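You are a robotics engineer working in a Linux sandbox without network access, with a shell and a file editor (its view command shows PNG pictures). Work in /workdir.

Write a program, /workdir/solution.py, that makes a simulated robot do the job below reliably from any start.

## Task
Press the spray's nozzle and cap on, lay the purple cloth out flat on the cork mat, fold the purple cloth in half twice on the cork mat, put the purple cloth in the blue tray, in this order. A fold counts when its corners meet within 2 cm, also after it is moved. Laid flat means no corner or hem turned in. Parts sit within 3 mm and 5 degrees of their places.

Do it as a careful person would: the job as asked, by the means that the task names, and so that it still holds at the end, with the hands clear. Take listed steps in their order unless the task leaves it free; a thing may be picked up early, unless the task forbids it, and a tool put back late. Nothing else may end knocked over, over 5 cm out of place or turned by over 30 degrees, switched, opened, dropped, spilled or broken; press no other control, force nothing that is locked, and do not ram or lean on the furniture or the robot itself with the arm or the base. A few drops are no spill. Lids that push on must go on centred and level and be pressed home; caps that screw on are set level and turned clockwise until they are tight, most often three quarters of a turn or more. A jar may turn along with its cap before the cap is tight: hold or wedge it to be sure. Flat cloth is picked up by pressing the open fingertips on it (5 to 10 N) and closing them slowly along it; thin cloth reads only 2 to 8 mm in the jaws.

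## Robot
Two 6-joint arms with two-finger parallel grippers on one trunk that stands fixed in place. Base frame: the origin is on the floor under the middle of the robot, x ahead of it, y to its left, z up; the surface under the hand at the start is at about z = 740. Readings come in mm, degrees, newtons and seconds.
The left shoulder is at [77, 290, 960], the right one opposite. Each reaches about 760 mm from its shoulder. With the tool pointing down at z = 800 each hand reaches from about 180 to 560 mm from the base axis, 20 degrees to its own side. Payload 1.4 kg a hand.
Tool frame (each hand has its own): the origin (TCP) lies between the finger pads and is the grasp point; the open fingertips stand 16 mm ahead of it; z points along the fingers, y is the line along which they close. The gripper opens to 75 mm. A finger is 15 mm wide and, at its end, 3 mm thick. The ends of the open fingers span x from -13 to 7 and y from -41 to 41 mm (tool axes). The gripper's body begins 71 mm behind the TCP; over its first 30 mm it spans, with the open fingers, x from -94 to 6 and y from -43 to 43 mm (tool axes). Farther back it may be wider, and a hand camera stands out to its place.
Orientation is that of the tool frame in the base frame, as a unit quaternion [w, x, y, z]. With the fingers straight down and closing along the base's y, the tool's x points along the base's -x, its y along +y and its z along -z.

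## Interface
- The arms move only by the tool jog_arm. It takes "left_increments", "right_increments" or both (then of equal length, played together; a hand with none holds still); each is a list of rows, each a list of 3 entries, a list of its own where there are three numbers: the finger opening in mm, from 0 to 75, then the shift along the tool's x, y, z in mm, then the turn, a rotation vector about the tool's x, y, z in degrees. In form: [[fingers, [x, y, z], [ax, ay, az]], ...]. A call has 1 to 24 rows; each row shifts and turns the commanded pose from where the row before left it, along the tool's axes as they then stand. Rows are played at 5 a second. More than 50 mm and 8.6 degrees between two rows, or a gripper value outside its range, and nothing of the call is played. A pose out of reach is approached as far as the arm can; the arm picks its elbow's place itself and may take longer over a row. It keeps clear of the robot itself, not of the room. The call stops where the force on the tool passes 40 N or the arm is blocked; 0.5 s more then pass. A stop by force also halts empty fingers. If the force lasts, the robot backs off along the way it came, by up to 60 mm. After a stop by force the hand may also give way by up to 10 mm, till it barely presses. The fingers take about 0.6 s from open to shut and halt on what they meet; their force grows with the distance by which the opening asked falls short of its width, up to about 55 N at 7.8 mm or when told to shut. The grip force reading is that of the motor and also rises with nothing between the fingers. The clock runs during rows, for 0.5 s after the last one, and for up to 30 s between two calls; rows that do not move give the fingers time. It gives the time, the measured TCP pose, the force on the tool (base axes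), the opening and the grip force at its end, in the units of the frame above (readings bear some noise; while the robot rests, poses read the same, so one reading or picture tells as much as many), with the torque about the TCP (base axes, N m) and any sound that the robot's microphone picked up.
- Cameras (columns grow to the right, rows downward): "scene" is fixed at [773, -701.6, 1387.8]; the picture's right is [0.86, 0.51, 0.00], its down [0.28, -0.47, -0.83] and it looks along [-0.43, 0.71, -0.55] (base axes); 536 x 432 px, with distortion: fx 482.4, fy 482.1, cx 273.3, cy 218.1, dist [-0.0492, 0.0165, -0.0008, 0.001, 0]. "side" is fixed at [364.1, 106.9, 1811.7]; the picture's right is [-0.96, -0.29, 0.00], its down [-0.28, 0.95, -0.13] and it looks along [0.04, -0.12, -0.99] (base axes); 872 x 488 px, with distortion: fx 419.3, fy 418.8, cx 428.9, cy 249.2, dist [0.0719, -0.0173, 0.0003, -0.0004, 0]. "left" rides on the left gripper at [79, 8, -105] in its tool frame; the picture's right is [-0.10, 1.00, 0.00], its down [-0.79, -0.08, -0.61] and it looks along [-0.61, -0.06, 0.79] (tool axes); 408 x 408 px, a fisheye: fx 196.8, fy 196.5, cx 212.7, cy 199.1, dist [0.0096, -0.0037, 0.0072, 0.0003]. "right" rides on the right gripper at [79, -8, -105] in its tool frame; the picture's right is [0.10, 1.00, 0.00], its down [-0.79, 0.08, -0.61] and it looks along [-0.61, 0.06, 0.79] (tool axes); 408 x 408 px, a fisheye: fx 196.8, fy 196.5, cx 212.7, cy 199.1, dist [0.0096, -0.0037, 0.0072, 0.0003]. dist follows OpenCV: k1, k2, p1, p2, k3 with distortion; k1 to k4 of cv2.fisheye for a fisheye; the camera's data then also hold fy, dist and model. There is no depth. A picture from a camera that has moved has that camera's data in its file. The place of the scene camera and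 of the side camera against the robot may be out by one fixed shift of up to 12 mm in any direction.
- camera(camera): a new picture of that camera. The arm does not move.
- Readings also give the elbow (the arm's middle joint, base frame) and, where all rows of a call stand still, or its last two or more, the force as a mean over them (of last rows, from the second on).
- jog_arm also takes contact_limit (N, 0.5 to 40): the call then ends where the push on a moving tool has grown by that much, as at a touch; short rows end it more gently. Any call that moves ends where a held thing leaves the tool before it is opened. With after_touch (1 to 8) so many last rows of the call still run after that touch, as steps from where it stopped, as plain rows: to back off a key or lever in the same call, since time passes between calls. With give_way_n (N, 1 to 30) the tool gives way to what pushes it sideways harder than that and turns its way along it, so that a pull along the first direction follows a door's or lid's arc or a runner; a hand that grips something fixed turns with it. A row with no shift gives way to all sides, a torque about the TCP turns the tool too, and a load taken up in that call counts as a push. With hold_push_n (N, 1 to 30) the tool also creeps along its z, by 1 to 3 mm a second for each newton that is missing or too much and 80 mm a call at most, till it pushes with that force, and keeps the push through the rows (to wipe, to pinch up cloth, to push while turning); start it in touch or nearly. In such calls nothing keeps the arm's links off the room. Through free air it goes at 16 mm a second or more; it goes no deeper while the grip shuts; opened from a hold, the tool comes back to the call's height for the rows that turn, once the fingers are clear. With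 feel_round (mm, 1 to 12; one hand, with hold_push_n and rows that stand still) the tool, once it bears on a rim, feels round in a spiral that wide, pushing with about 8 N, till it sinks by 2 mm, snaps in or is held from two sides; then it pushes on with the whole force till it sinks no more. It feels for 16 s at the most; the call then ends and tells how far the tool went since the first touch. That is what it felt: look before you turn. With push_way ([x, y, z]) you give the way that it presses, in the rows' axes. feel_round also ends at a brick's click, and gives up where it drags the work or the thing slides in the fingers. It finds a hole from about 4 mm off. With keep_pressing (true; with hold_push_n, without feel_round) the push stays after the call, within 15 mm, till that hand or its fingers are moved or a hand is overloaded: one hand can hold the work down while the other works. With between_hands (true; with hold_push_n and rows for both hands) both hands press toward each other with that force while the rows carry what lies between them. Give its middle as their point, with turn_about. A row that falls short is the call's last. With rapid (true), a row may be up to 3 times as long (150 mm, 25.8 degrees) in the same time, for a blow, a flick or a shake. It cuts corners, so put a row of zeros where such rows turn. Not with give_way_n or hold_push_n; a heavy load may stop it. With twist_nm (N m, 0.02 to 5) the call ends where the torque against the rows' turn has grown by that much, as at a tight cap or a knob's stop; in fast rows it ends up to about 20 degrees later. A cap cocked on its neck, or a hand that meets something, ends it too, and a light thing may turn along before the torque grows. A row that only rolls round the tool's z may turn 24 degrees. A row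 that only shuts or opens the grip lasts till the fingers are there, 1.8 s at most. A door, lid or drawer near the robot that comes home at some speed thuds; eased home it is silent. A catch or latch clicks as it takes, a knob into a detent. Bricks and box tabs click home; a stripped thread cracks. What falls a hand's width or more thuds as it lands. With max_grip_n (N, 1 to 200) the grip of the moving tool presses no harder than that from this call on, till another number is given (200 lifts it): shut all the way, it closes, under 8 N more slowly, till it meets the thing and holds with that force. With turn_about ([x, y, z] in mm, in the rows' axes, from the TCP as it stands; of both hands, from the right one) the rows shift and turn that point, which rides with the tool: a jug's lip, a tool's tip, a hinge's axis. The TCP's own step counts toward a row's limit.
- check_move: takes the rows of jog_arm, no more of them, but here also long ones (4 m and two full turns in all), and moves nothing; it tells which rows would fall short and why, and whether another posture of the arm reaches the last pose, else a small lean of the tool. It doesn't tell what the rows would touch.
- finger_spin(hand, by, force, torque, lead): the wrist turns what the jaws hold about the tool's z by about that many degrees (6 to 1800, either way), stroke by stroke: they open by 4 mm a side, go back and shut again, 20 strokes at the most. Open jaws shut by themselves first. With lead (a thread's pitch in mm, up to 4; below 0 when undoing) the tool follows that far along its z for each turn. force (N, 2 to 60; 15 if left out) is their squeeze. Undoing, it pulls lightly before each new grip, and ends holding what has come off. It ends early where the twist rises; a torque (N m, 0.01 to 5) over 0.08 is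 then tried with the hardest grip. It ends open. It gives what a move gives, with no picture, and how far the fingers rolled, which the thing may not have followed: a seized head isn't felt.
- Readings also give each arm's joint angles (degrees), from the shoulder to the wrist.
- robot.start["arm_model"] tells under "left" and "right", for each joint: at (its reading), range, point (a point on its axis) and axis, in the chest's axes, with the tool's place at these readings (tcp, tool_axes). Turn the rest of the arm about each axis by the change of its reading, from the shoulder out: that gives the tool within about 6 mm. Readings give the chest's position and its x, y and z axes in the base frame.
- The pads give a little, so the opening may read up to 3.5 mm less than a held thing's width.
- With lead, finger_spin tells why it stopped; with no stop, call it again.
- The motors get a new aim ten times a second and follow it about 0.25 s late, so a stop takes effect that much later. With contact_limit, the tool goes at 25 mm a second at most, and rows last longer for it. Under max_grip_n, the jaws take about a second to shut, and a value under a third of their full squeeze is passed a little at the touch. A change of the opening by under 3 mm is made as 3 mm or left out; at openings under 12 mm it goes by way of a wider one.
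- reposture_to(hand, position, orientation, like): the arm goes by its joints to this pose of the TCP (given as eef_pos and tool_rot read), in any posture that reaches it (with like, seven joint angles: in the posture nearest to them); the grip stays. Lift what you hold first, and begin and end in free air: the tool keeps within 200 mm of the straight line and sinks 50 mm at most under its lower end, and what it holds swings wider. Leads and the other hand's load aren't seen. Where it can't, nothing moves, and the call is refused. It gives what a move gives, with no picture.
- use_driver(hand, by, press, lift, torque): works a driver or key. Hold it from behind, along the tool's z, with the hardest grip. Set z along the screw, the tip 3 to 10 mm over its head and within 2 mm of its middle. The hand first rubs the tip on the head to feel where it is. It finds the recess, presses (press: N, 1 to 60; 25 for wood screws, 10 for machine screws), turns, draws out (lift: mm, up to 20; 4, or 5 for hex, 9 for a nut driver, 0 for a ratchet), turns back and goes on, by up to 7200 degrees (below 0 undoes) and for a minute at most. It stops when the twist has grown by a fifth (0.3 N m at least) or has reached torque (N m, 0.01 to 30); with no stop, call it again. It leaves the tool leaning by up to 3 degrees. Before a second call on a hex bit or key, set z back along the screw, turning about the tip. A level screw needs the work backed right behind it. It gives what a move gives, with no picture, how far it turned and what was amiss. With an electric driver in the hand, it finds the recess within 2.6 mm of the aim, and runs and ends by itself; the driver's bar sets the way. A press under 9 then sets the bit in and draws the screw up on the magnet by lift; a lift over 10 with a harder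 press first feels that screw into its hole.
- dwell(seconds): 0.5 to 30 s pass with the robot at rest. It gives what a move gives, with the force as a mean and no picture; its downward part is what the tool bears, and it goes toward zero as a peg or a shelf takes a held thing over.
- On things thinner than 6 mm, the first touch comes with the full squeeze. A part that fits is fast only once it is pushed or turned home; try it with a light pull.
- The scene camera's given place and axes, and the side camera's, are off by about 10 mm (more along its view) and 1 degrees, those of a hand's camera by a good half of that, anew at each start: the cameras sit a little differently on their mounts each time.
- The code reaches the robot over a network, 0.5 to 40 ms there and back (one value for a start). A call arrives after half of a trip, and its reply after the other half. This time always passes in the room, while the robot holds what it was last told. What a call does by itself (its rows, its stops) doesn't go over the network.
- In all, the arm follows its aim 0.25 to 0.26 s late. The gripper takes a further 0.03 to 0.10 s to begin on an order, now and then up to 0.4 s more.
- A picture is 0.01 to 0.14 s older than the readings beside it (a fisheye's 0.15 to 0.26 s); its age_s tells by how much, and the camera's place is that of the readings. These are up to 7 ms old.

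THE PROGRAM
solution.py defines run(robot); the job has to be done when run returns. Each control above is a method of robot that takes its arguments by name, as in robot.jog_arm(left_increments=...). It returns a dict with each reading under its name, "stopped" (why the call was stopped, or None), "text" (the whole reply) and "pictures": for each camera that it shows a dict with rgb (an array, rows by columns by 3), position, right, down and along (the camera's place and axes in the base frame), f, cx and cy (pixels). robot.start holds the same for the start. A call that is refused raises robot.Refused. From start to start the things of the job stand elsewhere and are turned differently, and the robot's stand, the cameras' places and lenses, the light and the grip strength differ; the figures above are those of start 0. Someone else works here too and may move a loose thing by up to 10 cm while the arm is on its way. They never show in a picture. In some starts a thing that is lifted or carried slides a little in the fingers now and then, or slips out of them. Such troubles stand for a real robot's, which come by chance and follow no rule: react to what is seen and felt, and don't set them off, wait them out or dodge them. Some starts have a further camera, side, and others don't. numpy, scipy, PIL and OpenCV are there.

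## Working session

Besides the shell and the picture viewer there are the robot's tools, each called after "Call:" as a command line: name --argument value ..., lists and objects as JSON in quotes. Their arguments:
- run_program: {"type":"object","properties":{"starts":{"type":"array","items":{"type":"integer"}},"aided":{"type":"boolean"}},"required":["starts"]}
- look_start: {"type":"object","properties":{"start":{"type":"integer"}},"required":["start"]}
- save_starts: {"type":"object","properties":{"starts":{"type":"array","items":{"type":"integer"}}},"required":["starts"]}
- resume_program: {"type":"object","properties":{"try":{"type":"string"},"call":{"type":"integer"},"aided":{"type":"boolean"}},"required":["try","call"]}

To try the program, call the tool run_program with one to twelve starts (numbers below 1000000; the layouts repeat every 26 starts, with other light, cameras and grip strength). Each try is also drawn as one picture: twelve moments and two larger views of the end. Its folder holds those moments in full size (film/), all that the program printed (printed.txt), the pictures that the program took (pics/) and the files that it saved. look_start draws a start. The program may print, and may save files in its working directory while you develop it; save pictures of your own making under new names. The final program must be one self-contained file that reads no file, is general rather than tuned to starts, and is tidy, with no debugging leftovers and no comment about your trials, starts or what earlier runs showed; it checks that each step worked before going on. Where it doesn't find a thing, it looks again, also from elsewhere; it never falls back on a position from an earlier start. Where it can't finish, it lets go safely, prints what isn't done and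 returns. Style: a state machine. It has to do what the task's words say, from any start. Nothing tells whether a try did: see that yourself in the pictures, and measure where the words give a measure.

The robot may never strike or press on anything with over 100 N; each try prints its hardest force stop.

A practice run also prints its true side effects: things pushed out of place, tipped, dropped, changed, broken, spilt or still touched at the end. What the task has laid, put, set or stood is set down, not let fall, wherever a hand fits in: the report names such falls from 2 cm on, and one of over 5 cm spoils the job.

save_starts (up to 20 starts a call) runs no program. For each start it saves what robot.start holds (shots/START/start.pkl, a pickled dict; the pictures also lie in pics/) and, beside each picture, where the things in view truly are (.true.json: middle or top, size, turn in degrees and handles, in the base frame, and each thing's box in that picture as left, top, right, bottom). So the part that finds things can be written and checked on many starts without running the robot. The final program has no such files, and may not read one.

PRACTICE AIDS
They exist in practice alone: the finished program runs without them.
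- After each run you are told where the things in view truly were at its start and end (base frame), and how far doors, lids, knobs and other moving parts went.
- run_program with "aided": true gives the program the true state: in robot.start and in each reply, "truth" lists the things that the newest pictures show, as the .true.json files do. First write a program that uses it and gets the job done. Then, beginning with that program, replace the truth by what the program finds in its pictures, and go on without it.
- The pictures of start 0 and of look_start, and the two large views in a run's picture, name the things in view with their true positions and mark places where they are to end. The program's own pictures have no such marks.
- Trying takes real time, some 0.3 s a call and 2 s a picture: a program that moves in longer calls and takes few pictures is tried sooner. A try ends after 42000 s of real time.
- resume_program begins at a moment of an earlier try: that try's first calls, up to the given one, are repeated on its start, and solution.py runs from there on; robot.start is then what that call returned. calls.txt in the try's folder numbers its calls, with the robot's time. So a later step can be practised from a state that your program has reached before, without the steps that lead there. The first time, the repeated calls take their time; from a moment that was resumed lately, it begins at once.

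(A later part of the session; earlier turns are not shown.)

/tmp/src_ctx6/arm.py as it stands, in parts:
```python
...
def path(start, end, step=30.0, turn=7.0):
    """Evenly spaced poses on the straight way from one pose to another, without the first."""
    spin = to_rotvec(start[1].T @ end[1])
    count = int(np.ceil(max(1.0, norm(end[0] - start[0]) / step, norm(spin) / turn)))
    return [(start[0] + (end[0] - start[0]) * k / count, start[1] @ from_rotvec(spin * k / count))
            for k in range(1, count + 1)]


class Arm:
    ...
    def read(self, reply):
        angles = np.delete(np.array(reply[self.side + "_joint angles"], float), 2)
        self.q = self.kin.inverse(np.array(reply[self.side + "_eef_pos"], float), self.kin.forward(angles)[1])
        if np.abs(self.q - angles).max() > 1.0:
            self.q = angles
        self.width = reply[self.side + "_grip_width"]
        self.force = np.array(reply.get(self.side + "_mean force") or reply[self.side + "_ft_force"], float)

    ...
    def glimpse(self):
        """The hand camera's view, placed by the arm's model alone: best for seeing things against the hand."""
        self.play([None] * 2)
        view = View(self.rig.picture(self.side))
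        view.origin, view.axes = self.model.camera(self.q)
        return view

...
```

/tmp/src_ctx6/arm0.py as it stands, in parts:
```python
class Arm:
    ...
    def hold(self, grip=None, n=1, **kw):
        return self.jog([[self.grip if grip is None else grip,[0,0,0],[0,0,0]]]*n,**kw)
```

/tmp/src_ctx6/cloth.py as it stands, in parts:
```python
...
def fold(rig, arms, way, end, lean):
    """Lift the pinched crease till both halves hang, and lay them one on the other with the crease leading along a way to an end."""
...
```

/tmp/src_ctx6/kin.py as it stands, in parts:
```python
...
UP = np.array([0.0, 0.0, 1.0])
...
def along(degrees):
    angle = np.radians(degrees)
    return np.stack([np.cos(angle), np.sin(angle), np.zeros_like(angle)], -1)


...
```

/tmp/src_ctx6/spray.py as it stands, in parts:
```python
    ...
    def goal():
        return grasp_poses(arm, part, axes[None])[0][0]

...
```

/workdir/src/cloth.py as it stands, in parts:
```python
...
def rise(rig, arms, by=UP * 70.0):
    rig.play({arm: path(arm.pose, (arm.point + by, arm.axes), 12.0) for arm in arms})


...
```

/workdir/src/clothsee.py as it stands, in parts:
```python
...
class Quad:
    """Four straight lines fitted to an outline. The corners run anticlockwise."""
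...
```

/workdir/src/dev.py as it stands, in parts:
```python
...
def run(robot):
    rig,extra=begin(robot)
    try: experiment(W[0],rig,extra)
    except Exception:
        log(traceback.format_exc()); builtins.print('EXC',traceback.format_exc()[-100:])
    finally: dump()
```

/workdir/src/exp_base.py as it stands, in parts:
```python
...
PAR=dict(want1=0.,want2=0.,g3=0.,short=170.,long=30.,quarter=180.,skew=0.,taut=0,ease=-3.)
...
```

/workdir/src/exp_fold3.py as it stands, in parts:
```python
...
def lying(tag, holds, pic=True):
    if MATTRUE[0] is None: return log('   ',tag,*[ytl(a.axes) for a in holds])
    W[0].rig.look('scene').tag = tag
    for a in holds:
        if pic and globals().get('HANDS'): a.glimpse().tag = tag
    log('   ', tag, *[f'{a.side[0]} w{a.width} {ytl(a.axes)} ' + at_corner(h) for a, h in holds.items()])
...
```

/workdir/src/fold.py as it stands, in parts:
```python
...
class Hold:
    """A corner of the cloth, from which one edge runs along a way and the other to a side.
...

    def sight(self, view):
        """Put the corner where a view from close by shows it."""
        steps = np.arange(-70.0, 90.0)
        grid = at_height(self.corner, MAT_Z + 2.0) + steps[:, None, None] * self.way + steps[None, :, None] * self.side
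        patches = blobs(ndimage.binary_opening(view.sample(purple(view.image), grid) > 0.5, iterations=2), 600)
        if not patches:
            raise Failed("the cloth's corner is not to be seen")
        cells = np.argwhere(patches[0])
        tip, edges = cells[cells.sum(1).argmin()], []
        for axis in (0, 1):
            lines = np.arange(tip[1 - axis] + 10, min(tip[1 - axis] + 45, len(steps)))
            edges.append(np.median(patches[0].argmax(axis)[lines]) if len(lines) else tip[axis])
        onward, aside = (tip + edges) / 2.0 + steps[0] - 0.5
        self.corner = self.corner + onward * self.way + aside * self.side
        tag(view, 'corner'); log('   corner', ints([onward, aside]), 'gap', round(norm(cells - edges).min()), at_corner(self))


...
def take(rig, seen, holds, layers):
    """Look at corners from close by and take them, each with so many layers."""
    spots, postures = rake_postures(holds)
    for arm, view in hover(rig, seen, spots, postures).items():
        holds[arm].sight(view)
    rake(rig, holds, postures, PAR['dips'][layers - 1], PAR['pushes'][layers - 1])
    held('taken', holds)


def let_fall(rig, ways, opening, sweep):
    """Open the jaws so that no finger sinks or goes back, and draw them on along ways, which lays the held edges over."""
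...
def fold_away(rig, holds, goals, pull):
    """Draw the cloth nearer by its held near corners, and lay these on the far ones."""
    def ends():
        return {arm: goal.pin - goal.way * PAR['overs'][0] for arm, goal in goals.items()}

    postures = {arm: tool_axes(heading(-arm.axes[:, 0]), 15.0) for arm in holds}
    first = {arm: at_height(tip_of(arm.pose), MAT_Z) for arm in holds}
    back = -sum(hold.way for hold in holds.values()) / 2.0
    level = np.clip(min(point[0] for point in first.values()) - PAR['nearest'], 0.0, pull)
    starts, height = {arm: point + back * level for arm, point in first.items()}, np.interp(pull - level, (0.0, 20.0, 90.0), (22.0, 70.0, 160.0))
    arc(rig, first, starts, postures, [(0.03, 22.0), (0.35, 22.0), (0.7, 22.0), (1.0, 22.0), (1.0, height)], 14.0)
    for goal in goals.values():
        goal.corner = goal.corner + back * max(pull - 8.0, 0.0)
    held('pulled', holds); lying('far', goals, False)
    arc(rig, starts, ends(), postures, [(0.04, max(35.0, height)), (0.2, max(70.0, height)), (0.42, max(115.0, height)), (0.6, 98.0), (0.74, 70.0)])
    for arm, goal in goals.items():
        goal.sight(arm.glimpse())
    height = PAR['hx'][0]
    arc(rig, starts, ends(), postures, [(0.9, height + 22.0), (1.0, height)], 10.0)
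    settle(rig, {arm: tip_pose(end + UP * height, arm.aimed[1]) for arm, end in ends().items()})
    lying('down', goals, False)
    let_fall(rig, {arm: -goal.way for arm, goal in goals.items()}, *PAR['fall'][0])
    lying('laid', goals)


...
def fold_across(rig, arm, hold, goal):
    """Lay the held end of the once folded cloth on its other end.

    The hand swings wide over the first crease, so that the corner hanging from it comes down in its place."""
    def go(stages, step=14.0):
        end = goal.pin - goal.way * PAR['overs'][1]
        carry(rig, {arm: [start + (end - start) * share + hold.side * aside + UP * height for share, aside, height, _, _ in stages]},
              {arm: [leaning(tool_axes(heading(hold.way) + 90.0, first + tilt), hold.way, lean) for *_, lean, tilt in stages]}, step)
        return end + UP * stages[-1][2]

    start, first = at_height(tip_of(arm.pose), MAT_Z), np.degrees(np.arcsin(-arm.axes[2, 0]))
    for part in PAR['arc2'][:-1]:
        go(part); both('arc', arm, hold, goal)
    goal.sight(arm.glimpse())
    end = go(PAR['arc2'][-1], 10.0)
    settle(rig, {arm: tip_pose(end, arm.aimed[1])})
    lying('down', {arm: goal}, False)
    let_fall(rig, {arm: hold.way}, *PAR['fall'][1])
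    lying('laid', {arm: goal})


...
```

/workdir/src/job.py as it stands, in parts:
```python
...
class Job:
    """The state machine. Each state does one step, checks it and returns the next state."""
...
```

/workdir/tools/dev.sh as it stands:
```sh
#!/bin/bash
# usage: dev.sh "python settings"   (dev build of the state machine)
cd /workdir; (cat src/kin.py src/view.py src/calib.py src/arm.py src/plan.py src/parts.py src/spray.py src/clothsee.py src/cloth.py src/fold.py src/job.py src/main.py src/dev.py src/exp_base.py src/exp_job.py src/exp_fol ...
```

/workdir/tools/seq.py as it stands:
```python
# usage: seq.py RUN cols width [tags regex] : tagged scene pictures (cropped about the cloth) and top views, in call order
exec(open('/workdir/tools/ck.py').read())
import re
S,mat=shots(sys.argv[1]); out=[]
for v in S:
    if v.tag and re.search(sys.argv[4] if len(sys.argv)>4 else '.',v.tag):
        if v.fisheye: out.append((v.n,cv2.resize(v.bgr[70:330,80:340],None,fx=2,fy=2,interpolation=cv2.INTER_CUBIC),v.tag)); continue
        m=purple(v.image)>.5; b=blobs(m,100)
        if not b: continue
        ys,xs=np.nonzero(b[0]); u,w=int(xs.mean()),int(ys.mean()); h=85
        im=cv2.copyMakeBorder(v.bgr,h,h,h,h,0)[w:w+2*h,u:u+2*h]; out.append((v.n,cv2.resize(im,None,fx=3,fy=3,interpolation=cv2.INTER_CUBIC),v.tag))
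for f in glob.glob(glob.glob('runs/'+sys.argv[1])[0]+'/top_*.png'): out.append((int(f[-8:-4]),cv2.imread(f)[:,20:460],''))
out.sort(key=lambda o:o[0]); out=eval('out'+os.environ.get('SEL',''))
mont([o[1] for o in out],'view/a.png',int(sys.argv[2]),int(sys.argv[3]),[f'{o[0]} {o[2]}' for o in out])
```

```bash
cd /workdir; cut -c1-170 runs/080_start3/dev.txt | grep -v "hover\|postures" | head -50; tools/py tools/seq.py 080_start3 4 330 'curled|arc|laid|down' 2>&1 | tail -3
```

```text
[219] STATE fold_first 336.9
[223]    corner [-3,2] gap 4 0:[0,2,1]
[227]    rake [('l', '[3,2,2]', 2.2, 0)]
[228]     taken l w2.2 (0, 25, -2) 0:[-21,-14,8]
[234]     curled l w29.7 (1, 25, -2) 0:[14,-4,1]
[240]    corner [20,-8] gap 2 1:[2,-3,4]
[240]    corner [4,16] gap 4 2:[1,2,1]
[244]    rake [('l', '[-5,1,0]', 2.2, 6), ('r', '[1,1,2]', 2.0, 2)]
[245]     taken l w2.2 (-88, 15, 0) 1:[-11,-12,-3] r w2.0 (89, 15, -1) 2:[0,-10,15]
[247]     pulled l w1.7 (-87, 15, -8) 1:[-2,-1,-17] r w2.0 (84, 15, 18) 2:[6,-9,14]
[248]     far l w1.7 (-87, 15, -8) 0:[-25,-9,2] r w2.0 (84, 15, 18) 3:[-23,7,3]
[251]    corner [-20,-9] gap 4 0:[3,1,1]
[253]    corner [-19,8] gap 2 3:[1,-1,3]
[256]     down l w1.7 (-88, 15, 0) 0:[2,2,1] 1:[31,7,10] r w2.0 (90, 15, 0) 2:[17,6,34] 3:[1,-3,3]
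[263]     laid l w40.3 (-88, 15, -1) 0:[2,1,1] 1:[5,-1,18] r w39.8 (89, 15, 0) 2:[-7,7,12] 3:[1,-4,2]
[263] STATE check_first 389.9
[268]    QUAD fold1 area 0.48 sides [144.8 292.8 144.1 295.1] gaps [5.3 9.  1.2 2.2] wob 6.9
[268]    TRUE fold1 0.49 top 763.0 sides [ 17. 281.  17. 290.] z [ 1. 18. 12.  2.]
[268]    MISS1 [[0,1],[3,2]] ['[3,-2,-17]', '[-8,-11,-10]']
[269] CHECKPOINT fold_second t 395.1 call 269
[269] STATE fold_second 395.1
[273]    corner [-1,-9] gap 0 0:[3,14,1] 1:[1,17,18]
[277]    rake [('r', '[0,0,0]', 3.4, 6)]
[278]     taken r w3.4 (1, 41, -2) 0:[-3,-11,12] 1:[-3,-1,30]
[280]     arc w3.1 (-24, 51, 18) 0:[0,-8,11] 1:[5,5,25] | 2:[12,0,10] 3:[1,9,1]
[282]     arc w3.1 (-37, 49, 25) 0:[2,-7,11] 1:[7,7,23] | 2:[12,0,10] 3:[1,9,1]
[284]     arc w3.1 (-35, 48, 24) 0:[2,-8,10] 1:[7,6,24] | 2:[12,0,10] 3:[1,9,1]
[286]     arc w3.1 (-34, 35, 39) 0:[4,-9,10] 1:[14,2,21] 2:[1,-50,-50] 3:[13,-40,-59] | 2:[13,-1,10] 3:[1,9,1]
[288]    corner [-44,-70] gap 3 
[291]     down r w3.1 (-31, 27, 45) 0:[16,19,22] 1:[4,29,33]
[296]     laid r w22.1 (-32, 28, 45) 0:[14,2,3] 1:[-7,0,1]
[296] STATE check_second 427.0
[301]    QUAD fold2 area 0.32 sides [131.7 181.1 176.8 200.8] gaps [ 0.9  8.9 10.  22.1] wob 15.8
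[301]    TRUE fold2 0.34 top 773.0 sides [21. 90. 18. 82.] z [3. 1. 1. 1.]
[301]    MISS2 fold2 max 93 first ['[-1,21,2]', '[-14,-11,0]'] second ['[-76,32,-2]', '[-63,64,0]']
[302] CHECKPOINT stow_cloth t 432.7 call 302
[302] END 432.7 {'finding the mat': 1, 'finding the tray': 1, 'laying the cloth flat': 6, 'folding the cloth': 1}
```

View /workdir/view/a.png

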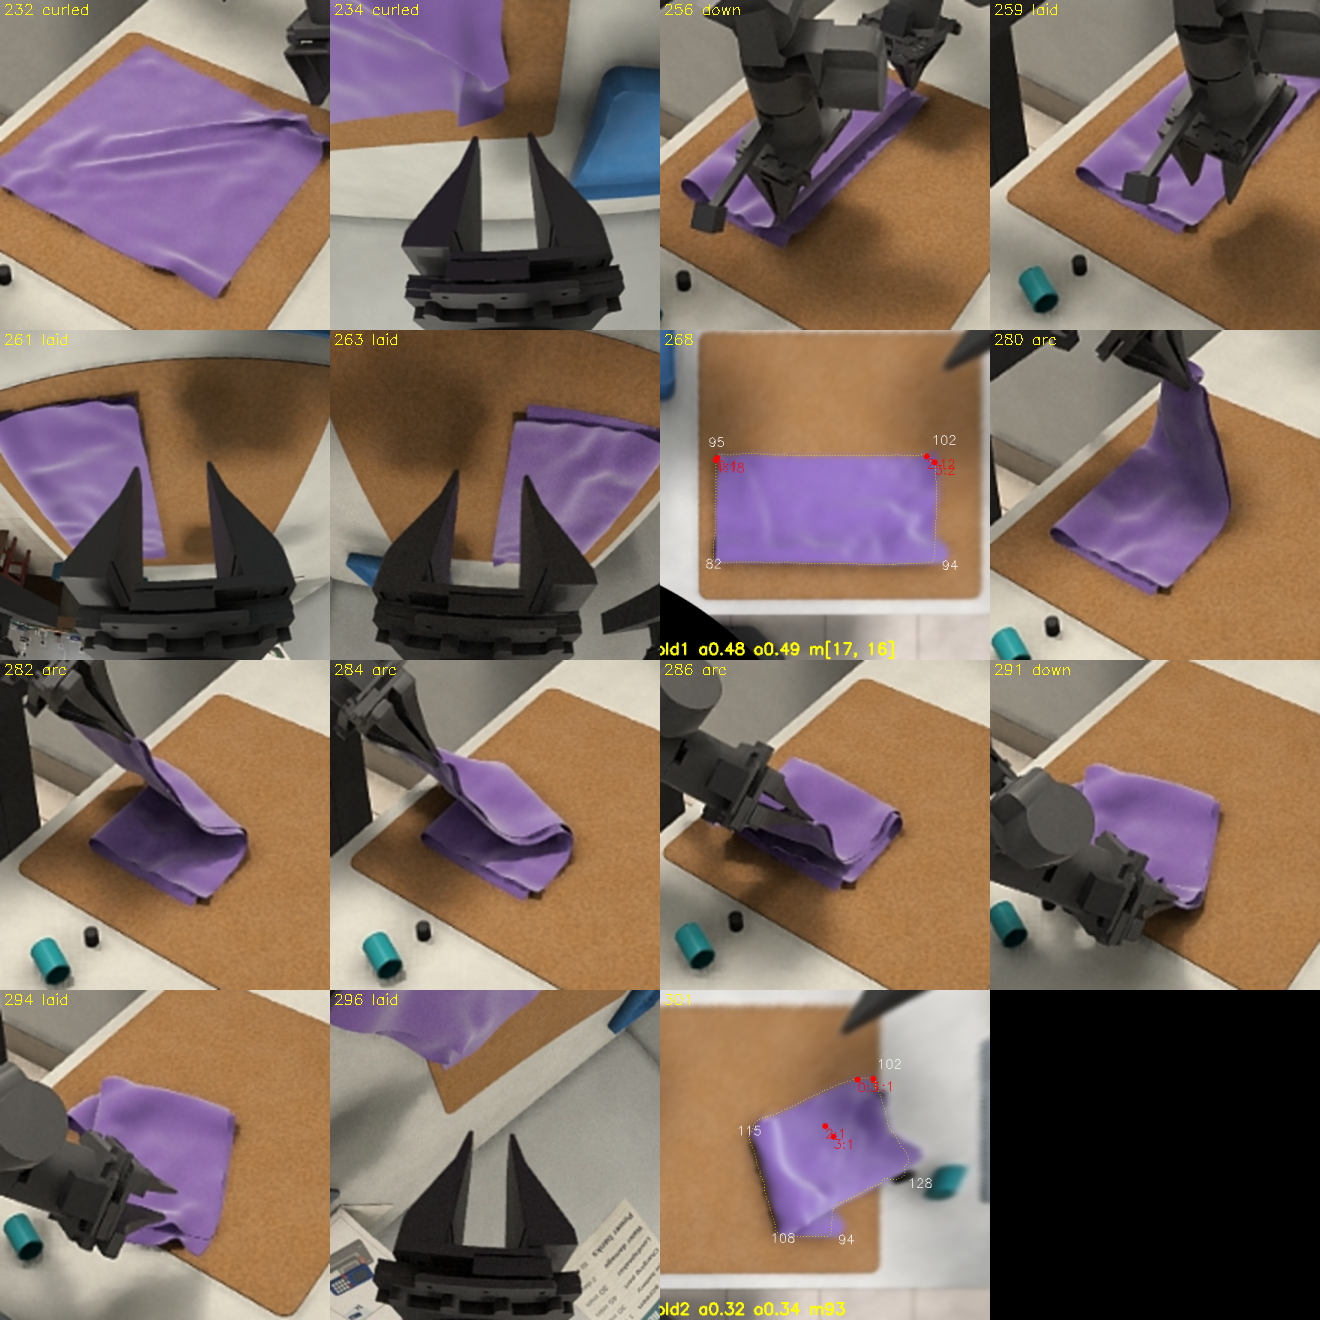

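```bash
cd /workdir; sed -i '/^    goal.sight(arm.glimpse())\n    end = go/d' src/fold.py; python3 - <<'E'
s=open('/workdir/src/fold.py').read()
s=s.replace("    goal.sight(arm.glimpse())\n    end = go(","    end = go(")
open('/workdir/src/fold.py','w').write(s)
E
tools/dev.sh "$(cat /tmp/fl);CHECK=('stow_cloth',);HANDS=0;PAR.update(overs=(5.,0.))"; tools/py tools/force.py 3 fold_second stripy 2>&1 | tail -1
```

```text
>> fold_second -> check_second cpu 0.4
```

Call:
resume_program --try "080_start3" --call 269 --aided true

```text
start 3: the program ran to its end; ended at 432 s after 33 calls; force stops 0; side effects: none; picture: runs/081_start3/film.png
truly, at the start (base frame, mm): screen spray bottle middle [352.0, -407.0, 797.0], turned -98.0 degrees; black spray nozzle middle [435.0, -234.0, 748.0], turned -66.0 degrees; teal spray cap middle [425.0, -281.0, 753.0], turned -25.0 degrees; purple cloth middle [435.0, 336.0, 760.0], its own corners [[512.0, 374.0, 743.0], [502.0, 288.0, 742.0], [373.0, 289.0, 741.0], [401.0, 379.0, 793.0]], 24% lying open; cork mat top [488.0, -20.0, 743.0], turned -90.0 degrees; blue tray top [683.0, 310.0, 744.0], turned -90.0 degrees; new display middle [441.0, -406.0, 755.0], turned -90.0 degrees; cracked display middle [508.0, -557.0, 775.0], turned -90.0 degrees; blue keypad cover middle [508.0, -583.0, 777.0], turned -90.0 degrees; small parts board middle [513.0, -406.0, 746.0], turned -90.0 degrees
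truly, at the end (base frame, mm): screen spray bottle middle [352.0, -407.0, 797.0], turned -98.0 degrees; black spray nozzle middle [435.0, -234.0, 748.0], turned -66.0 degrees; teal spray cap middle [425.0, -281.0, 753.0], turned -25.0 degrees; purple cloth middle [432.0, -56.0, 754.0], its own corners [[536.0, 9.0, 748.0], [476.0, -155.0, 759.0], [504.0, -132.0, 750.0], [489.0, -147.0, 744.0]], 32% lying open; cork mat top [488.0, -20.0, 743.0], turned -90.0 degrees; blue tray top [683.0, 310.0, 744.0], turned -90.0 degrees; new display middle [441.0, -406.0, 755.0], turned -90.0 degrees; small parts board middle [513.0, -406.0, 746.0], turned -90.0 degrees; blue tray middle [683.0, 310.0, 755.0], turned -90.0 degrees
```

```bash
cd /workdir; cut -c1-170 runs/081_start3/dev.txt | grep -v "hover\|postures\|arc\|STATE" | head -50; tools/py tools/seq.py 081_start3 4 330 'arc|laid|down' 2>&1 | tail -3
```

```text
[278]    corner [0,-10] gap 0 0:[2,15,1] 1:[0,18,18]
[282]    rake [('r', '[-1,4,2]', 2.2, 3)]
[283]     taken r w2.2 (1, 41, -2) 0:[-16,-11,-1] 1:[-3,-8,30]
[294]     down r w2.2 (-31, 27, 45) 1:[10,24,34] 2:[15,-5,8] 3:[1,9,1]
[297]     laid r w22.1 (-33, 29, 46) 1:[-8,22,16] 2:[15,-5,7] 3:[0,10,1]
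[302]    QUAD fold2 area 0.3 sides [137.4 229.4 185.4 134.5] gaps [ 2.2  6.7 24.4  5.8] wob 19.8
[302]    TRUE fold2 0.32 top 796.0 sides [175.  37.  22. 163.] z [ 5. 16.  7.  1.]
[302]    MISS2 fold2 max 174 first ['[60,164,-11]', '[-15,-15,-6]'] second ['[-47,-156,-4]', '[28,23,-9]']
[302] PRINT the second fold's corners do not meet: laying it out again
[302] END 431.8 {'finding the mat': 1, 'finding the tray': 1, 'laying the cloth flat': 6, 'folding the cloth': 1}
```

View /workdir/view/a.png

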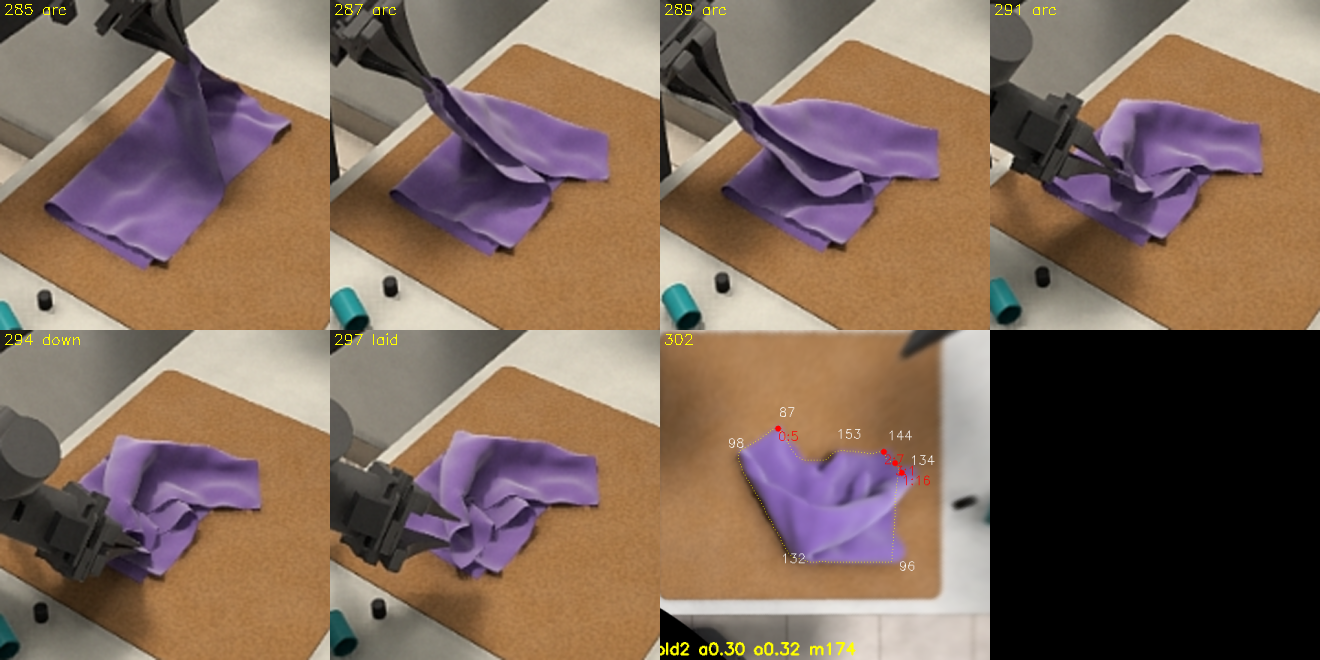

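```bash
cd /workdir; python3 - <<'E'
s=open('/workdir/src/fold.py').read()
s=s.replace("    def sight(self, view):","    def sight(self, view, trust=1.0):").replace("onward * self.way + aside * self.side\n","onward * self.way + aside * self.side * trust\n")
s=s.replace("holds[arm].sight(view)\n","holds[arm].sight(view, layers == 1)\n")
s=s.replace("hold.side * aside + UP * height for","hold.side * aside * PAR['k'] + UP * (height - max(height - 60.0, 0.0) * 0.35 * (1.0 - PAR['k'])) for")
s=s.replace("first + tilt), hold.way, lean)","first + tilt * PAR['k'] + PAR['t2'] * share), hold.way, lean * PAR['lean'] / 45.0)").replace("for *_, lean, tilt in stages","for share, *_, lean, tilt in stages")
open('/workdir/src/fold.py','w').write(s)
E
cat >> src/exp_fold3.py <<'E'
PAR.update(k=1.,t2=0.,lean=45.,dips=(1.3,2.4),pushes=(7.,11.))
E
cat > tools/res.sh <<'E'
#!/bin/bash
# res.sh regex RUN..
p=$1; shift; for r in "$@"; do grep -hE "$p" /workdir/runs/${r}*/dev.txt | cut -c7-175 | sed 's/^ *//'; done
E
chmod +x tools/res.sh
tools/dev.sh "$(cat /tmp/fl);TAG='q';PAR.update(overs=(5.,0.),depth2=36.,lean=55.,fall=((40.,20.),(26.,50.)));VARIANTS=[dict(inset=28.),dict(inset=48.,k=.7),dict(inset=70.,k=.15)]"; tools/py tools/force.py 3 fold_second stripy 2>&1 | tail -1
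```

```text
>> fold_second -> check_second cpu 0.4
```

Call:
resume_program --try "061_start3" --call 269 --aided true

```text
start 3: the program ran to its end; ended at 419 s after 33 calls; force stops 0; side effects: none; picture: runs/082_start3/film.png
truly, at the start (base frame, mm): screen spray bottle middle [352.0, -407.0, 797.0], turned -98.0 degrees; black spray nozzle middle [435.0, -234.0, 748.0], turned -66.0 degrees; teal spray cap middle [425.0, -281.0, 753.0], turned -25.0 degrees; purple cloth middle [435.0, 336.0, 760.0], its own corners [[512.0, 374.0, 743.0], [502.0, 288.0, 742.0], [373.0, 289.0, 741.0], [401.0, 379.0, 793.0]], 24% lying open; cork mat top [488.0, -20.0, 743.0], turned -90.0 degrees; blue tray top [683.0, 310.0, 744.0], turned -90.0 degrees; new display middle [441.0, -406.0, 755.0], turned -90.0 degrees; cracked display middle [508.0, -557.0, 775.0], turned -90.0 degrees; blue keypad cover middle [508.0, -583.0, 777.0], turned -90.0 degrees; small parts board middle [513.0, -406.0, 746.0], turned -90.0 degrees
truly, at the end (base frame, mm): screen spray bottle middle [352.0, -407.0, 797.0], turned -98.0 degrees; black spray nozzle middle [435.0, -234.0, 748.0], turned -66.0 degrees; teal spray cap middle [425.0, -281.0, 753.0], turned -25.0 degrees; purple cloth middle [438.0, -87.0, 755.0], its own corners [[510.0, -128.0, 757.0], [490.0, -126.0, 753.0], [510.0, -148.0, 754.0], [513.0, -154.0, 744.0]], 22% lying open; cork mat top [488.0, -20.0, 743.0], turned -90.0 degrees; blue tray top [683.0, 310.0, 744.0], turned -90.0 degrees; new display middle [441.0, -406.0, 755.0], turned -90.0 degrees; small parts board middle [513.0, -406.0, 746.0], turned -90.0 degrees; blue tray middle [683.0, 310.0, 755.0], turned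 -90.0 degrees
```

Call:
resume_program --try "061_start3" --call 269 --aided true

```text
start 3: the program ran to its end; ended at 420 s after 33 calls; force stops 0; side effects: none; picture: runs/083_start3/film.png
truly, at the start (base frame, mm): screen spray bottle middle [352.0, -407.0, 797.0], turned -98.0 degrees; black spray nozzle middle [435.0, -234.0, 748.0], turned -66.0 degrees; teal spray cap middle [425.0, -281.0, 753.0], turned -25.0 degrees; purple cloth middle [435.0, 336.0, 760.0], its own corners [[512.0, 374.0, 743.0], [502.0, 288.0, 742.0], [373.0, 289.0, 741.0], [401.0, 379.0, 793.0]], 24% lying open; cork mat top [488.0, -20.0, 743.0], turned -90.0 degrees; blue tray top [683.0, 310.0, 744.0], turned -90.0 degrees; new display middle [441.0, -406.0, 755.0], turned -90.0 degrees; cracked display middle [508.0, -557.0, 775.0], turned -90.0 degrees; blue keypad cover middle [508.0, -583.0, 777.0], turned -90.0 degrees; small parts board middle [513.0, -406.0, 746.0], turned -90.0 degrees
truly, at the end (base frame, mm): screen spray bottle middle [352.0, -407.0, 797.0], turned -98.0 degrees; black spray nozzle middle [435.0, -234.0, 748.0], turned -66.0 degrees; teal spray cap middle [425.0, -281.0, 753.0], turned -25.0 degrees; purple cloth middle [439.0, -103.0, 752.0], its own corners [[514.0, -103.0, 756.0], [494.0, -129.0, 782.0], [510.0, -152.0, 748.0], [514.0, -155.0, 744.0]], 23% lying open; cork mat top [488.0, -20.0, 743.0], turned -90.0 degrees; blue tray top [683.0, 310.0, 744.0], turned -90.0 degrees; new display middle [441.0, -406.0, 755.0], turned -90.0 degrees; small parts board middle [513.0, -406.0, 746.0], turned -90.0 degrees; blue tray middle [683.0, 310.0, 755.0], turned -90.0 degrees
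```

Call:
resume_program --try "061_start3" --call 269 --aided true

```text
start 3: the program ran to its end; ended at 418 s after 33 calls; force stops 0; side effects: none; picture: runs/084_start3/film.png
truly, at the start (base frame, mm): screen spray bottle middle [352.0, -407.0, 797.0], turned -98.0 degrees; black spray nozzle middle [435.0, -234.0, 748.0], turned -66.0 degrees; teal spray cap middle [425.0, -281.0, 753.0], turned -25.0 degrees; purple cloth middle [435.0, 336.0, 760.0], its own corners [[512.0, 374.0, 743.0], [502.0, 288.0, 742.0], [373.0, 289.0, 741.0], [401.0, 379.0, 793.0]], 24% lying open; cork mat top [488.0, -20.0, 743.0], turned -90.0 degrees; blue tray top [683.0, 310.0, 744.0], turned -90.0 degrees; new display middle [441.0, -406.0, 755.0], turned -90.0 degrees; cracked display middle [508.0, -557.0, 775.0], turned -90.0 degrees; blue keypad cover middle [508.0, -583.0, 777.0], turned -90.0 degrees; small parts board middle [513.0, -406.0, 746.0], turned -90.0 degrees
truly, at the end (base frame, mm): screen spray bottle middle [352.0, -407.0, 797.0], turned -98.0 degrees; black spray nozzle middle [435.0, -234.0, 748.0], turned -66.0 degrees; teal spray cap middle [425.0, -281.0, 753.0], turned -25.0 degrees; purple cloth middle [439.0, -93.0, 752.0], its own corners [[521.0, -110.0, 761.0], [486.0, -149.0, 770.0], [508.0, -151.0, 753.0], [513.0, -155.0, 744.0]], 24% lying open; cork mat top [488.0, -20.0, 743.0], turned -90.0 degrees; blue tray top [683.0, 310.0, 744.0], turned -90.0 degrees; new display middle [441.0, -406.0, 755.0], turned -90.0 degrees; small parts board middle [513.0, -406.0, 746.0], turned -90.0 degrees; blue tray middle [683.0, 310.0, 755.0], turned -90.0 degrees
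```

```bash
cd /workdir; tools/res.sh "VARIANT|corner |taken|down|laid|MISS2|FAIL|TRUE" 082 083 084; cat tools/seq.py
```

```text
VARIANT {'inset': 28.0}
corner [1,0] gap 5 0:[2,1,1] 1:[2,11,8]
taken r w2.5 (0, 43, -2) 0:[-16,-13,11] 1:[-2,-13,5]
down r w2.5 (-40, 23, 55) 0:[32,10,21] 1:[38,17,16] 2:[9,3,13] 3:[3,-1,1]
laid r w26.6 (-41, 24, 56) 0:[29,3,14] 1:[31,23,10] 2:[9,3,11] 3:[3,-1,1]
TRUE fold2 0.22 top 803.0 sides [20. 30. 12. 29.] z [14. 10. 11.  1.]
MISS2 fold2 max 37 first ['[20,-2,4]', '[3,-6,-10]'] second ['[3,-26,-13]', '[20,-22,1]']
VARIANT {'inset': 48.0, 'k': 0.7}
corner [2,-2] gap 5 0:[1,1,1] 1:[1,11,8]
taken r w2.8 (0, 41, -2) 0:[-30,-41,8] 1:[-24,-27,9]
down r w2.5 (-37, 22, 55) 0:[58,1,12] 1:[46,14,26] 2:[5,2,6] 3:[3,-2,1]
laid r w25.8 (-38, 23, 56) 0:[55,0,13] 1:[28,19,39] 2:[5,2,5] 3:[3,-2,1]
TRUE fold2 0.23 top 782.0 sides [42. 44.  6. 53.] z [13. 39.  5.  1.]
MISS2 fold2 max 53 first ['[20,26,-26]', '[4,-3,-4]'] second ['[0,-52,-12]', '[16,-23,-34]']
VARIANT {'inset': 70.0, 'k': 0.15}
corner [2,-2] gap 5 0:[1,1,1] 1:[2,11,8]
taken r w2.5 (-1, 36, -2) 0:[-28,-60,18] 1:[-8,-47,39]
down r w2.5 (-33, 20, 55) 0:[26,3,38] 1:[9,24,34] 2:[5,3,5] 3:[3,-1,1]
laid r w25.5 (-34, 21, 56) 0:[48,-7,18] 1:[7,27,27] 2:[6,5,10] 3:[3,-1,1]
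TRUE fold2 0.24 top 777.0 sides [53. 28. 11. 49.] z [18. 27. 10.  1.]
MISS2 fold2 max 53 first ['[35,39,-9]', '[5,-4,-9]'] second ['[-8,-45,-17]', '[22,-2,-17]']
# usage: seq.py RUN cols width [tags regex] : tagged scene pictures (cropped about the cloth) and top views, in call order
exec(open('/workdir/tools/ck.py').read())
import re
S,mat=shots(sys.argv[1]); out=[]
for v in S:
    if v.tag and re.search(sys.argv[4] if len(sys.argv)>4 else '.',v.tag):
        if v.fisheye: out.append((v.n,cv2.resize(v.bgr[70:330,80:340],None,fx=2,fy=2,interpolation=cv2.INTER_CUBIC),v.tag)); continue
        m=purple(v.image)>.5; b=blobs(m,100)
        if not b: continue
        ys,xs=np.nonzero(b[0]); u,w=int(xs.mean()),int(ys.mean()); h=85
        im=cv2.copyMakeBorder(v.bgr,h,h,h,h,0)[w:w+2*h,u:u+2*h]; out.append((v.n,cv2.resize(im,None,fx=3,fy=3,interpolation=cv2.INTER_CUBIC),v.tag))
for f in glob.glob(glob.glob('runs/'+sys.argv[1])[0]+'/top_*.png'): out.append((int(f[-8:-4]),cv2.imread(f)[:,20:460],''))
out.sort(key=lambda o:o[0]); out=eval('out'+os.environ.get('SEL',''))
mont([o[1] for o in out],'view/a.png',int(sys.argv[2]),int(sys.argv[3]),[f'{o[0]} {o[2]}' for o in out])
```

```bash
cd /workdir; cat > tools/multi.py <<'E'
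# usage: multi.py tags width RUN.. : one row per run
import subprocess,sys,cv2,numpy as np,glob,os
rows=[]
for r in sys.argv[3:]:
    d=os.path.basename(glob.glob(f'/workdir/runs/{r}*')[0])
    subprocess.run(['tools/py','tools/seq.py',d,'12',sys.argv[2],sys.argv[1]],capture_output=True); im=cv2.imread('view/a.png')
    im=im[:,:np.nonzero(im.any((0,2)))[0].max()+1]; rows.append(im)
w=max(r.shape[1] for r in rows); cv2.imwrite('view/a.png',np.vstack([np.pad(r,((0,0),(0,w-r.shape[1]),(0,0))) for r in rows]))
E
SEL="[0:1]+out[2:3]+out[-3:]" python3 tools/multi.py 'taken|arc|down|laid' 260 082 083 084
```

```text
(no output)
```

View /workdir/view/a.png

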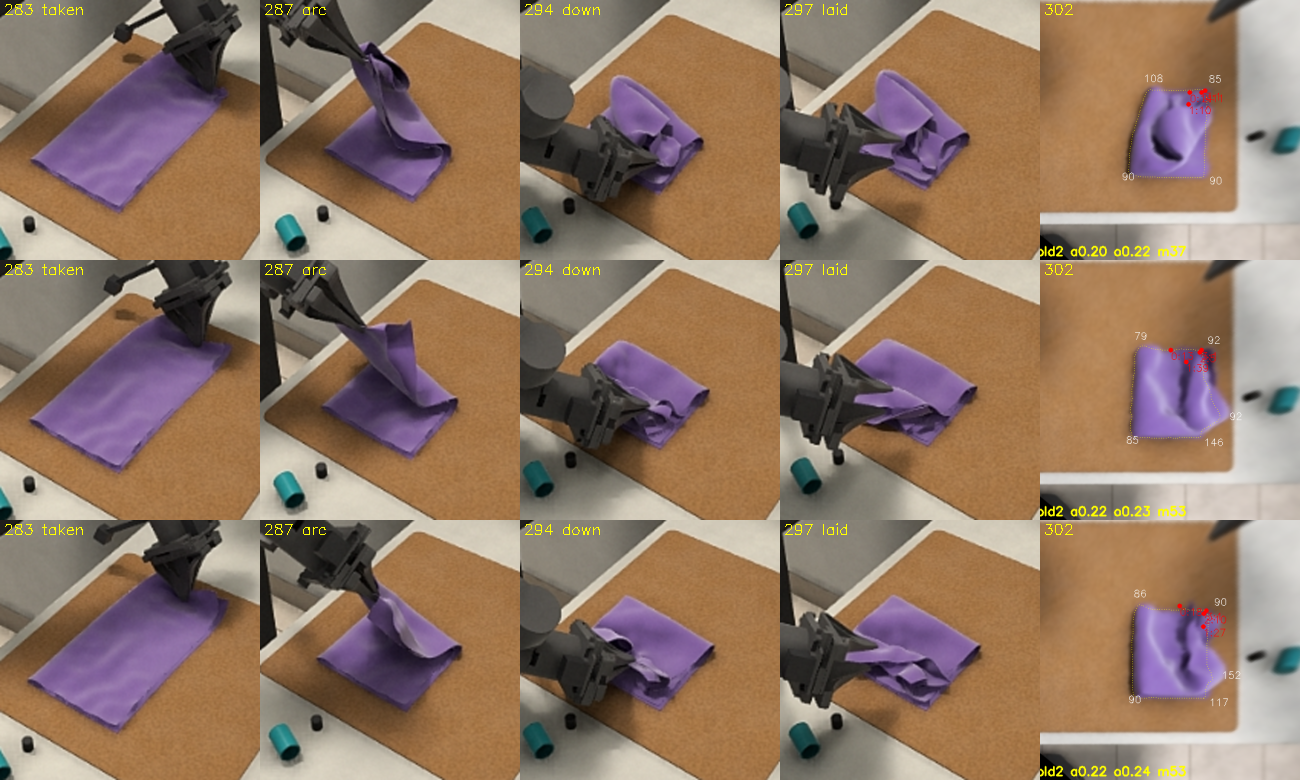

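```bash
cd /workdir
cat > src/exp_edge.py <<'E'

def fold_first(self):
    rig, quad = self.rig, Quad(self.seen)
    for far in (0, 1):
        holds = {arm: Hold(quad, along(-90.0 * arm.kin.sign), along(180.), PAR['ins']) if far else Hold(quad, along(0.), along(-90.0 * arm.kin.sign), PAR['ins']) for arm in rig.arms}
        for h in holds.values(): h.DEPTH = PAR['dep']
        take(rig, self.seen, holds, 1)
        rise(rig, rig.arms, UP * 8.)
        let_fall(rig, {a: -h.way for a, h in holds.items()}, 30., 0.)
        lying('curled', holds, False)
Job.fold_first = fold_first
E
EXTRA=src/exp_edge.py tools/dev.sh "$(cat /tmp/fl);TAG='r';VARIANTS=[dict(dep=16.,ins=12.),dict(dep=20.,ins=12.),dict(dep=20.,ins=6.)]"; tools/py tools/force.py 3 fold_first flat 2>&1 | tail -1
```

```text
KeyError: 'ins'
```

Call:
resume_program --try "048_start3" --call 214 --aided true

```text
start 3: the program ran to its end; ended at 375 s after 35 calls; force stops 0; side effects: none; picture: runs/085_start3/film.png
truly, at the start (base frame, mm): screen spray bottle middle [352.0, -407.0, 797.0], turned -98.0 degrees; black spray nozzle middle [435.0, -234.0, 748.0], turned -66.0 degrees; teal spray cap middle [425.0, -281.0, 753.0], turned -25.0 degrees; purple cloth middle [435.0, 336.0, 760.0], its own corners [[512.0, 374.0, 743.0], [502.0, 288.0, 742.0], [373.0, 289.0, 741.0], [401.0, 379.0, 793.0]], 24% lying open; cork mat top [488.0, -20.0, 743.0], turned -90.0 degrees; blue tray top [683.0, 310.0, 744.0], turned -90.0 degrees; new display middle [441.0, -406.0, 755.0], turned -90.0 degrees; cracked display middle [508.0, -557.0, 775.0], turned -90.0 degrees; blue keypad cover middle [508.0, -583.0, 777.0], turned -90.0 degrees; small parts board middle [513.0, -406.0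, 746.0], turned -90.0 degrees
truly, at the end (base frame, mm): screen spray bottle middle [352.0, -407.0, 797.0], turned -98.0 degrees; black spray nozzle middle [435.0, -234.0, 748.0], turned -66.0 degrees; teal spray cap middle [425.0, -281.0, 753.0], turned -25.0 degrees; purple cloth middle [473.0, -8.0, 745.0], its own corners [[619.0, 135.0, 746.0], [338.0, 141.0, 746.0], [323.0, -152.0, 746.0], [599.0, -144.0, 746.0]], 97% lying open; cork mat top [488.0, -20.0, 743.0], turned -90.0 degrees; blue tray top [683.0, 310.0, 744.0], turned -90.0 degrees; blue tray middle [683.0, 310.0, 755.0], turned -90.0 degrees; small parts board middle [513.0, -406.0, 746.0], turned -90.0 degrees; new display middle [441.0, -406.0, 755.0], turned -90.0 degrees; cracked display middle [508.0, -557.0, 775.0], turned -90.0 degrees
```

Call:
resume_program --try "048_start3" --call 214 --aided true

```text
start 3: the program ran to its end; ended at 375 s after 35 calls; force stops 0; side effects: none; picture: runs/086_start3/film.png
truly, at the start (base frame, mm): screen spray bottle middle [352.0, -407.0, 797.0], turned -98.0 degrees; black spray nozzle middle [435.0, -234.0, 748.0], turned -66.0 degrees; teal spray cap middle [425.0, -281.0, 753.0], turned -25.0 degrees; purple cloth middle [435.0, 336.0, 760.0], its own corners [[512.0, 374.0, 743.0], [502.0, 288.0, 742.0], [373.0, 289.0, 741.0], [401.0, 379.0, 793.0]], 24% lying open; cork mat top [488.0, -20.0, 743.0], turned -90.0 degrees; blue tray top [683.0, 310.0, 744.0], turned -90.0 degrees; new display middle [441.0, -406.0, 755.0], turned -90.0 degrees; cracked display middle [508.0, -557.0, 775.0], turned -90.0 degrees; blue keypad cover middle [508.0, -583.0, 777.0], turned -90.0 degrees; small parts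 board middle [513.0, -406.0, 746.0], turned -90.0 degrees
truly, at the end (base frame, mm): screen spray bottle middle [352.0, -407.0, 797.0], turned -98.0 degrees; black spray nozzle middle [435.0, -234.0, 748.0], turned -66.0 degrees; teal spray cap middle [425.0, -281.0, 753.0], turned -25.0 degrees; purple cloth middle [472.0, -8.0, 745.0], its own corners [[623.0, 134.0, 745.0], [341.0, 138.0, 760.0], [325.0, -151.0, 744.0], [615.0, -135.0, 744.0]], 94% lying open; cork mat top [488.0, -20.0, 743.0], turned -90.0 degrees; blue tray top [683.0, 310.0, 744.0], turned -90.0 degrees; blue tray middle [683.0, 310.0, 755.0], turned -90.0 degrees; small parts board middle [513.0, -406.0, 746.0], turned -90.0 degrees; new display middle [441.0, -406.0, 755.0], turned -90.0 degrees; cracked display middle [508.0, -557.0, 775.0], turned -90.0 degrees
```

```bash
cd /workdir; tools/res.sh "VARIANT|corner |rake|taken|curled|FAIL" 085 086
```

```text
VARIANT {'dep': 16.0, 'ins': 12.0}
corner [1,1] gap 1 1:[2,-3,4]
corner [-2,9] gap 5 2:[2,2,1]
rake [('l', '[-4,0,1]', 3.9, 3), ('r', '[-3,-1,2]', 6.2, 6)]
taken l w3.9 (-88, 14, 1) 1:[0,-11,0] r w6.2 (90, 15, -1) 2:[-2,-11,11]
curled l w30.2 (-89, 14, 1) 1:[2,3,1] r w30.5 (90, 15, -2) 2:[2,-6,3]
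corner [-3,2] gap 4 0:[0,1,1]
corner [2,-10] gap 0 3:[-1,13,2]
rake [('l', '[4,2,0]', 1.7, 2), ('r', '[2,-1,-1]', 1.7, 1)]
taken l w1.7 (0, 30, -2) 0:[-2,-7,15] r w1.7 (0, 20, 2) 3:[-1,15,2]
curled l w29.7 (1, 30, -2) 0:[5,-4,3] r w30.2 (-1, 20, 2) 3:[2,23,3]
VARIANT {'dep': 20.0, 'ins': 12.0}
corner [1,0] gap 1 1:[2,-2,4]
corner [-2,9] gap 5 2:[2,2,1]
rake [('l', '[2,-2,5]', 1.4, 15), ('r', '[-5,-2,2]', 6.7, 6)]
taken l w1.4 (-89, 15, 2) 1:[-1,-8,12] r w6.7 (89, 14, 0) 2:[-2,-12,11]
curled l w29.7 (-90, 15, 2) 1:[5,4,16] r w30.2 (89, 14, 0) 2:[2,-3,7]
corner [-2,2] gap 4 0:[-1,1,1]
corner [2,-10] gap 0 3:[-1,11,2]
rake [('l', '[2,3,1]', 1.7, 1), ('r', '[2,-2,-1]', 2.0, 1)]
taken l w1.7 (0, 30, -2) 0:[-1,-18,0] r w2.0 (-1, 20, 1) 3:[0,-3,3]
curled l w29.7 (1, 30, -2) 0:[4,-8,2] r w30.5 (-1, 20, 1) 3:[11,6,1]
```

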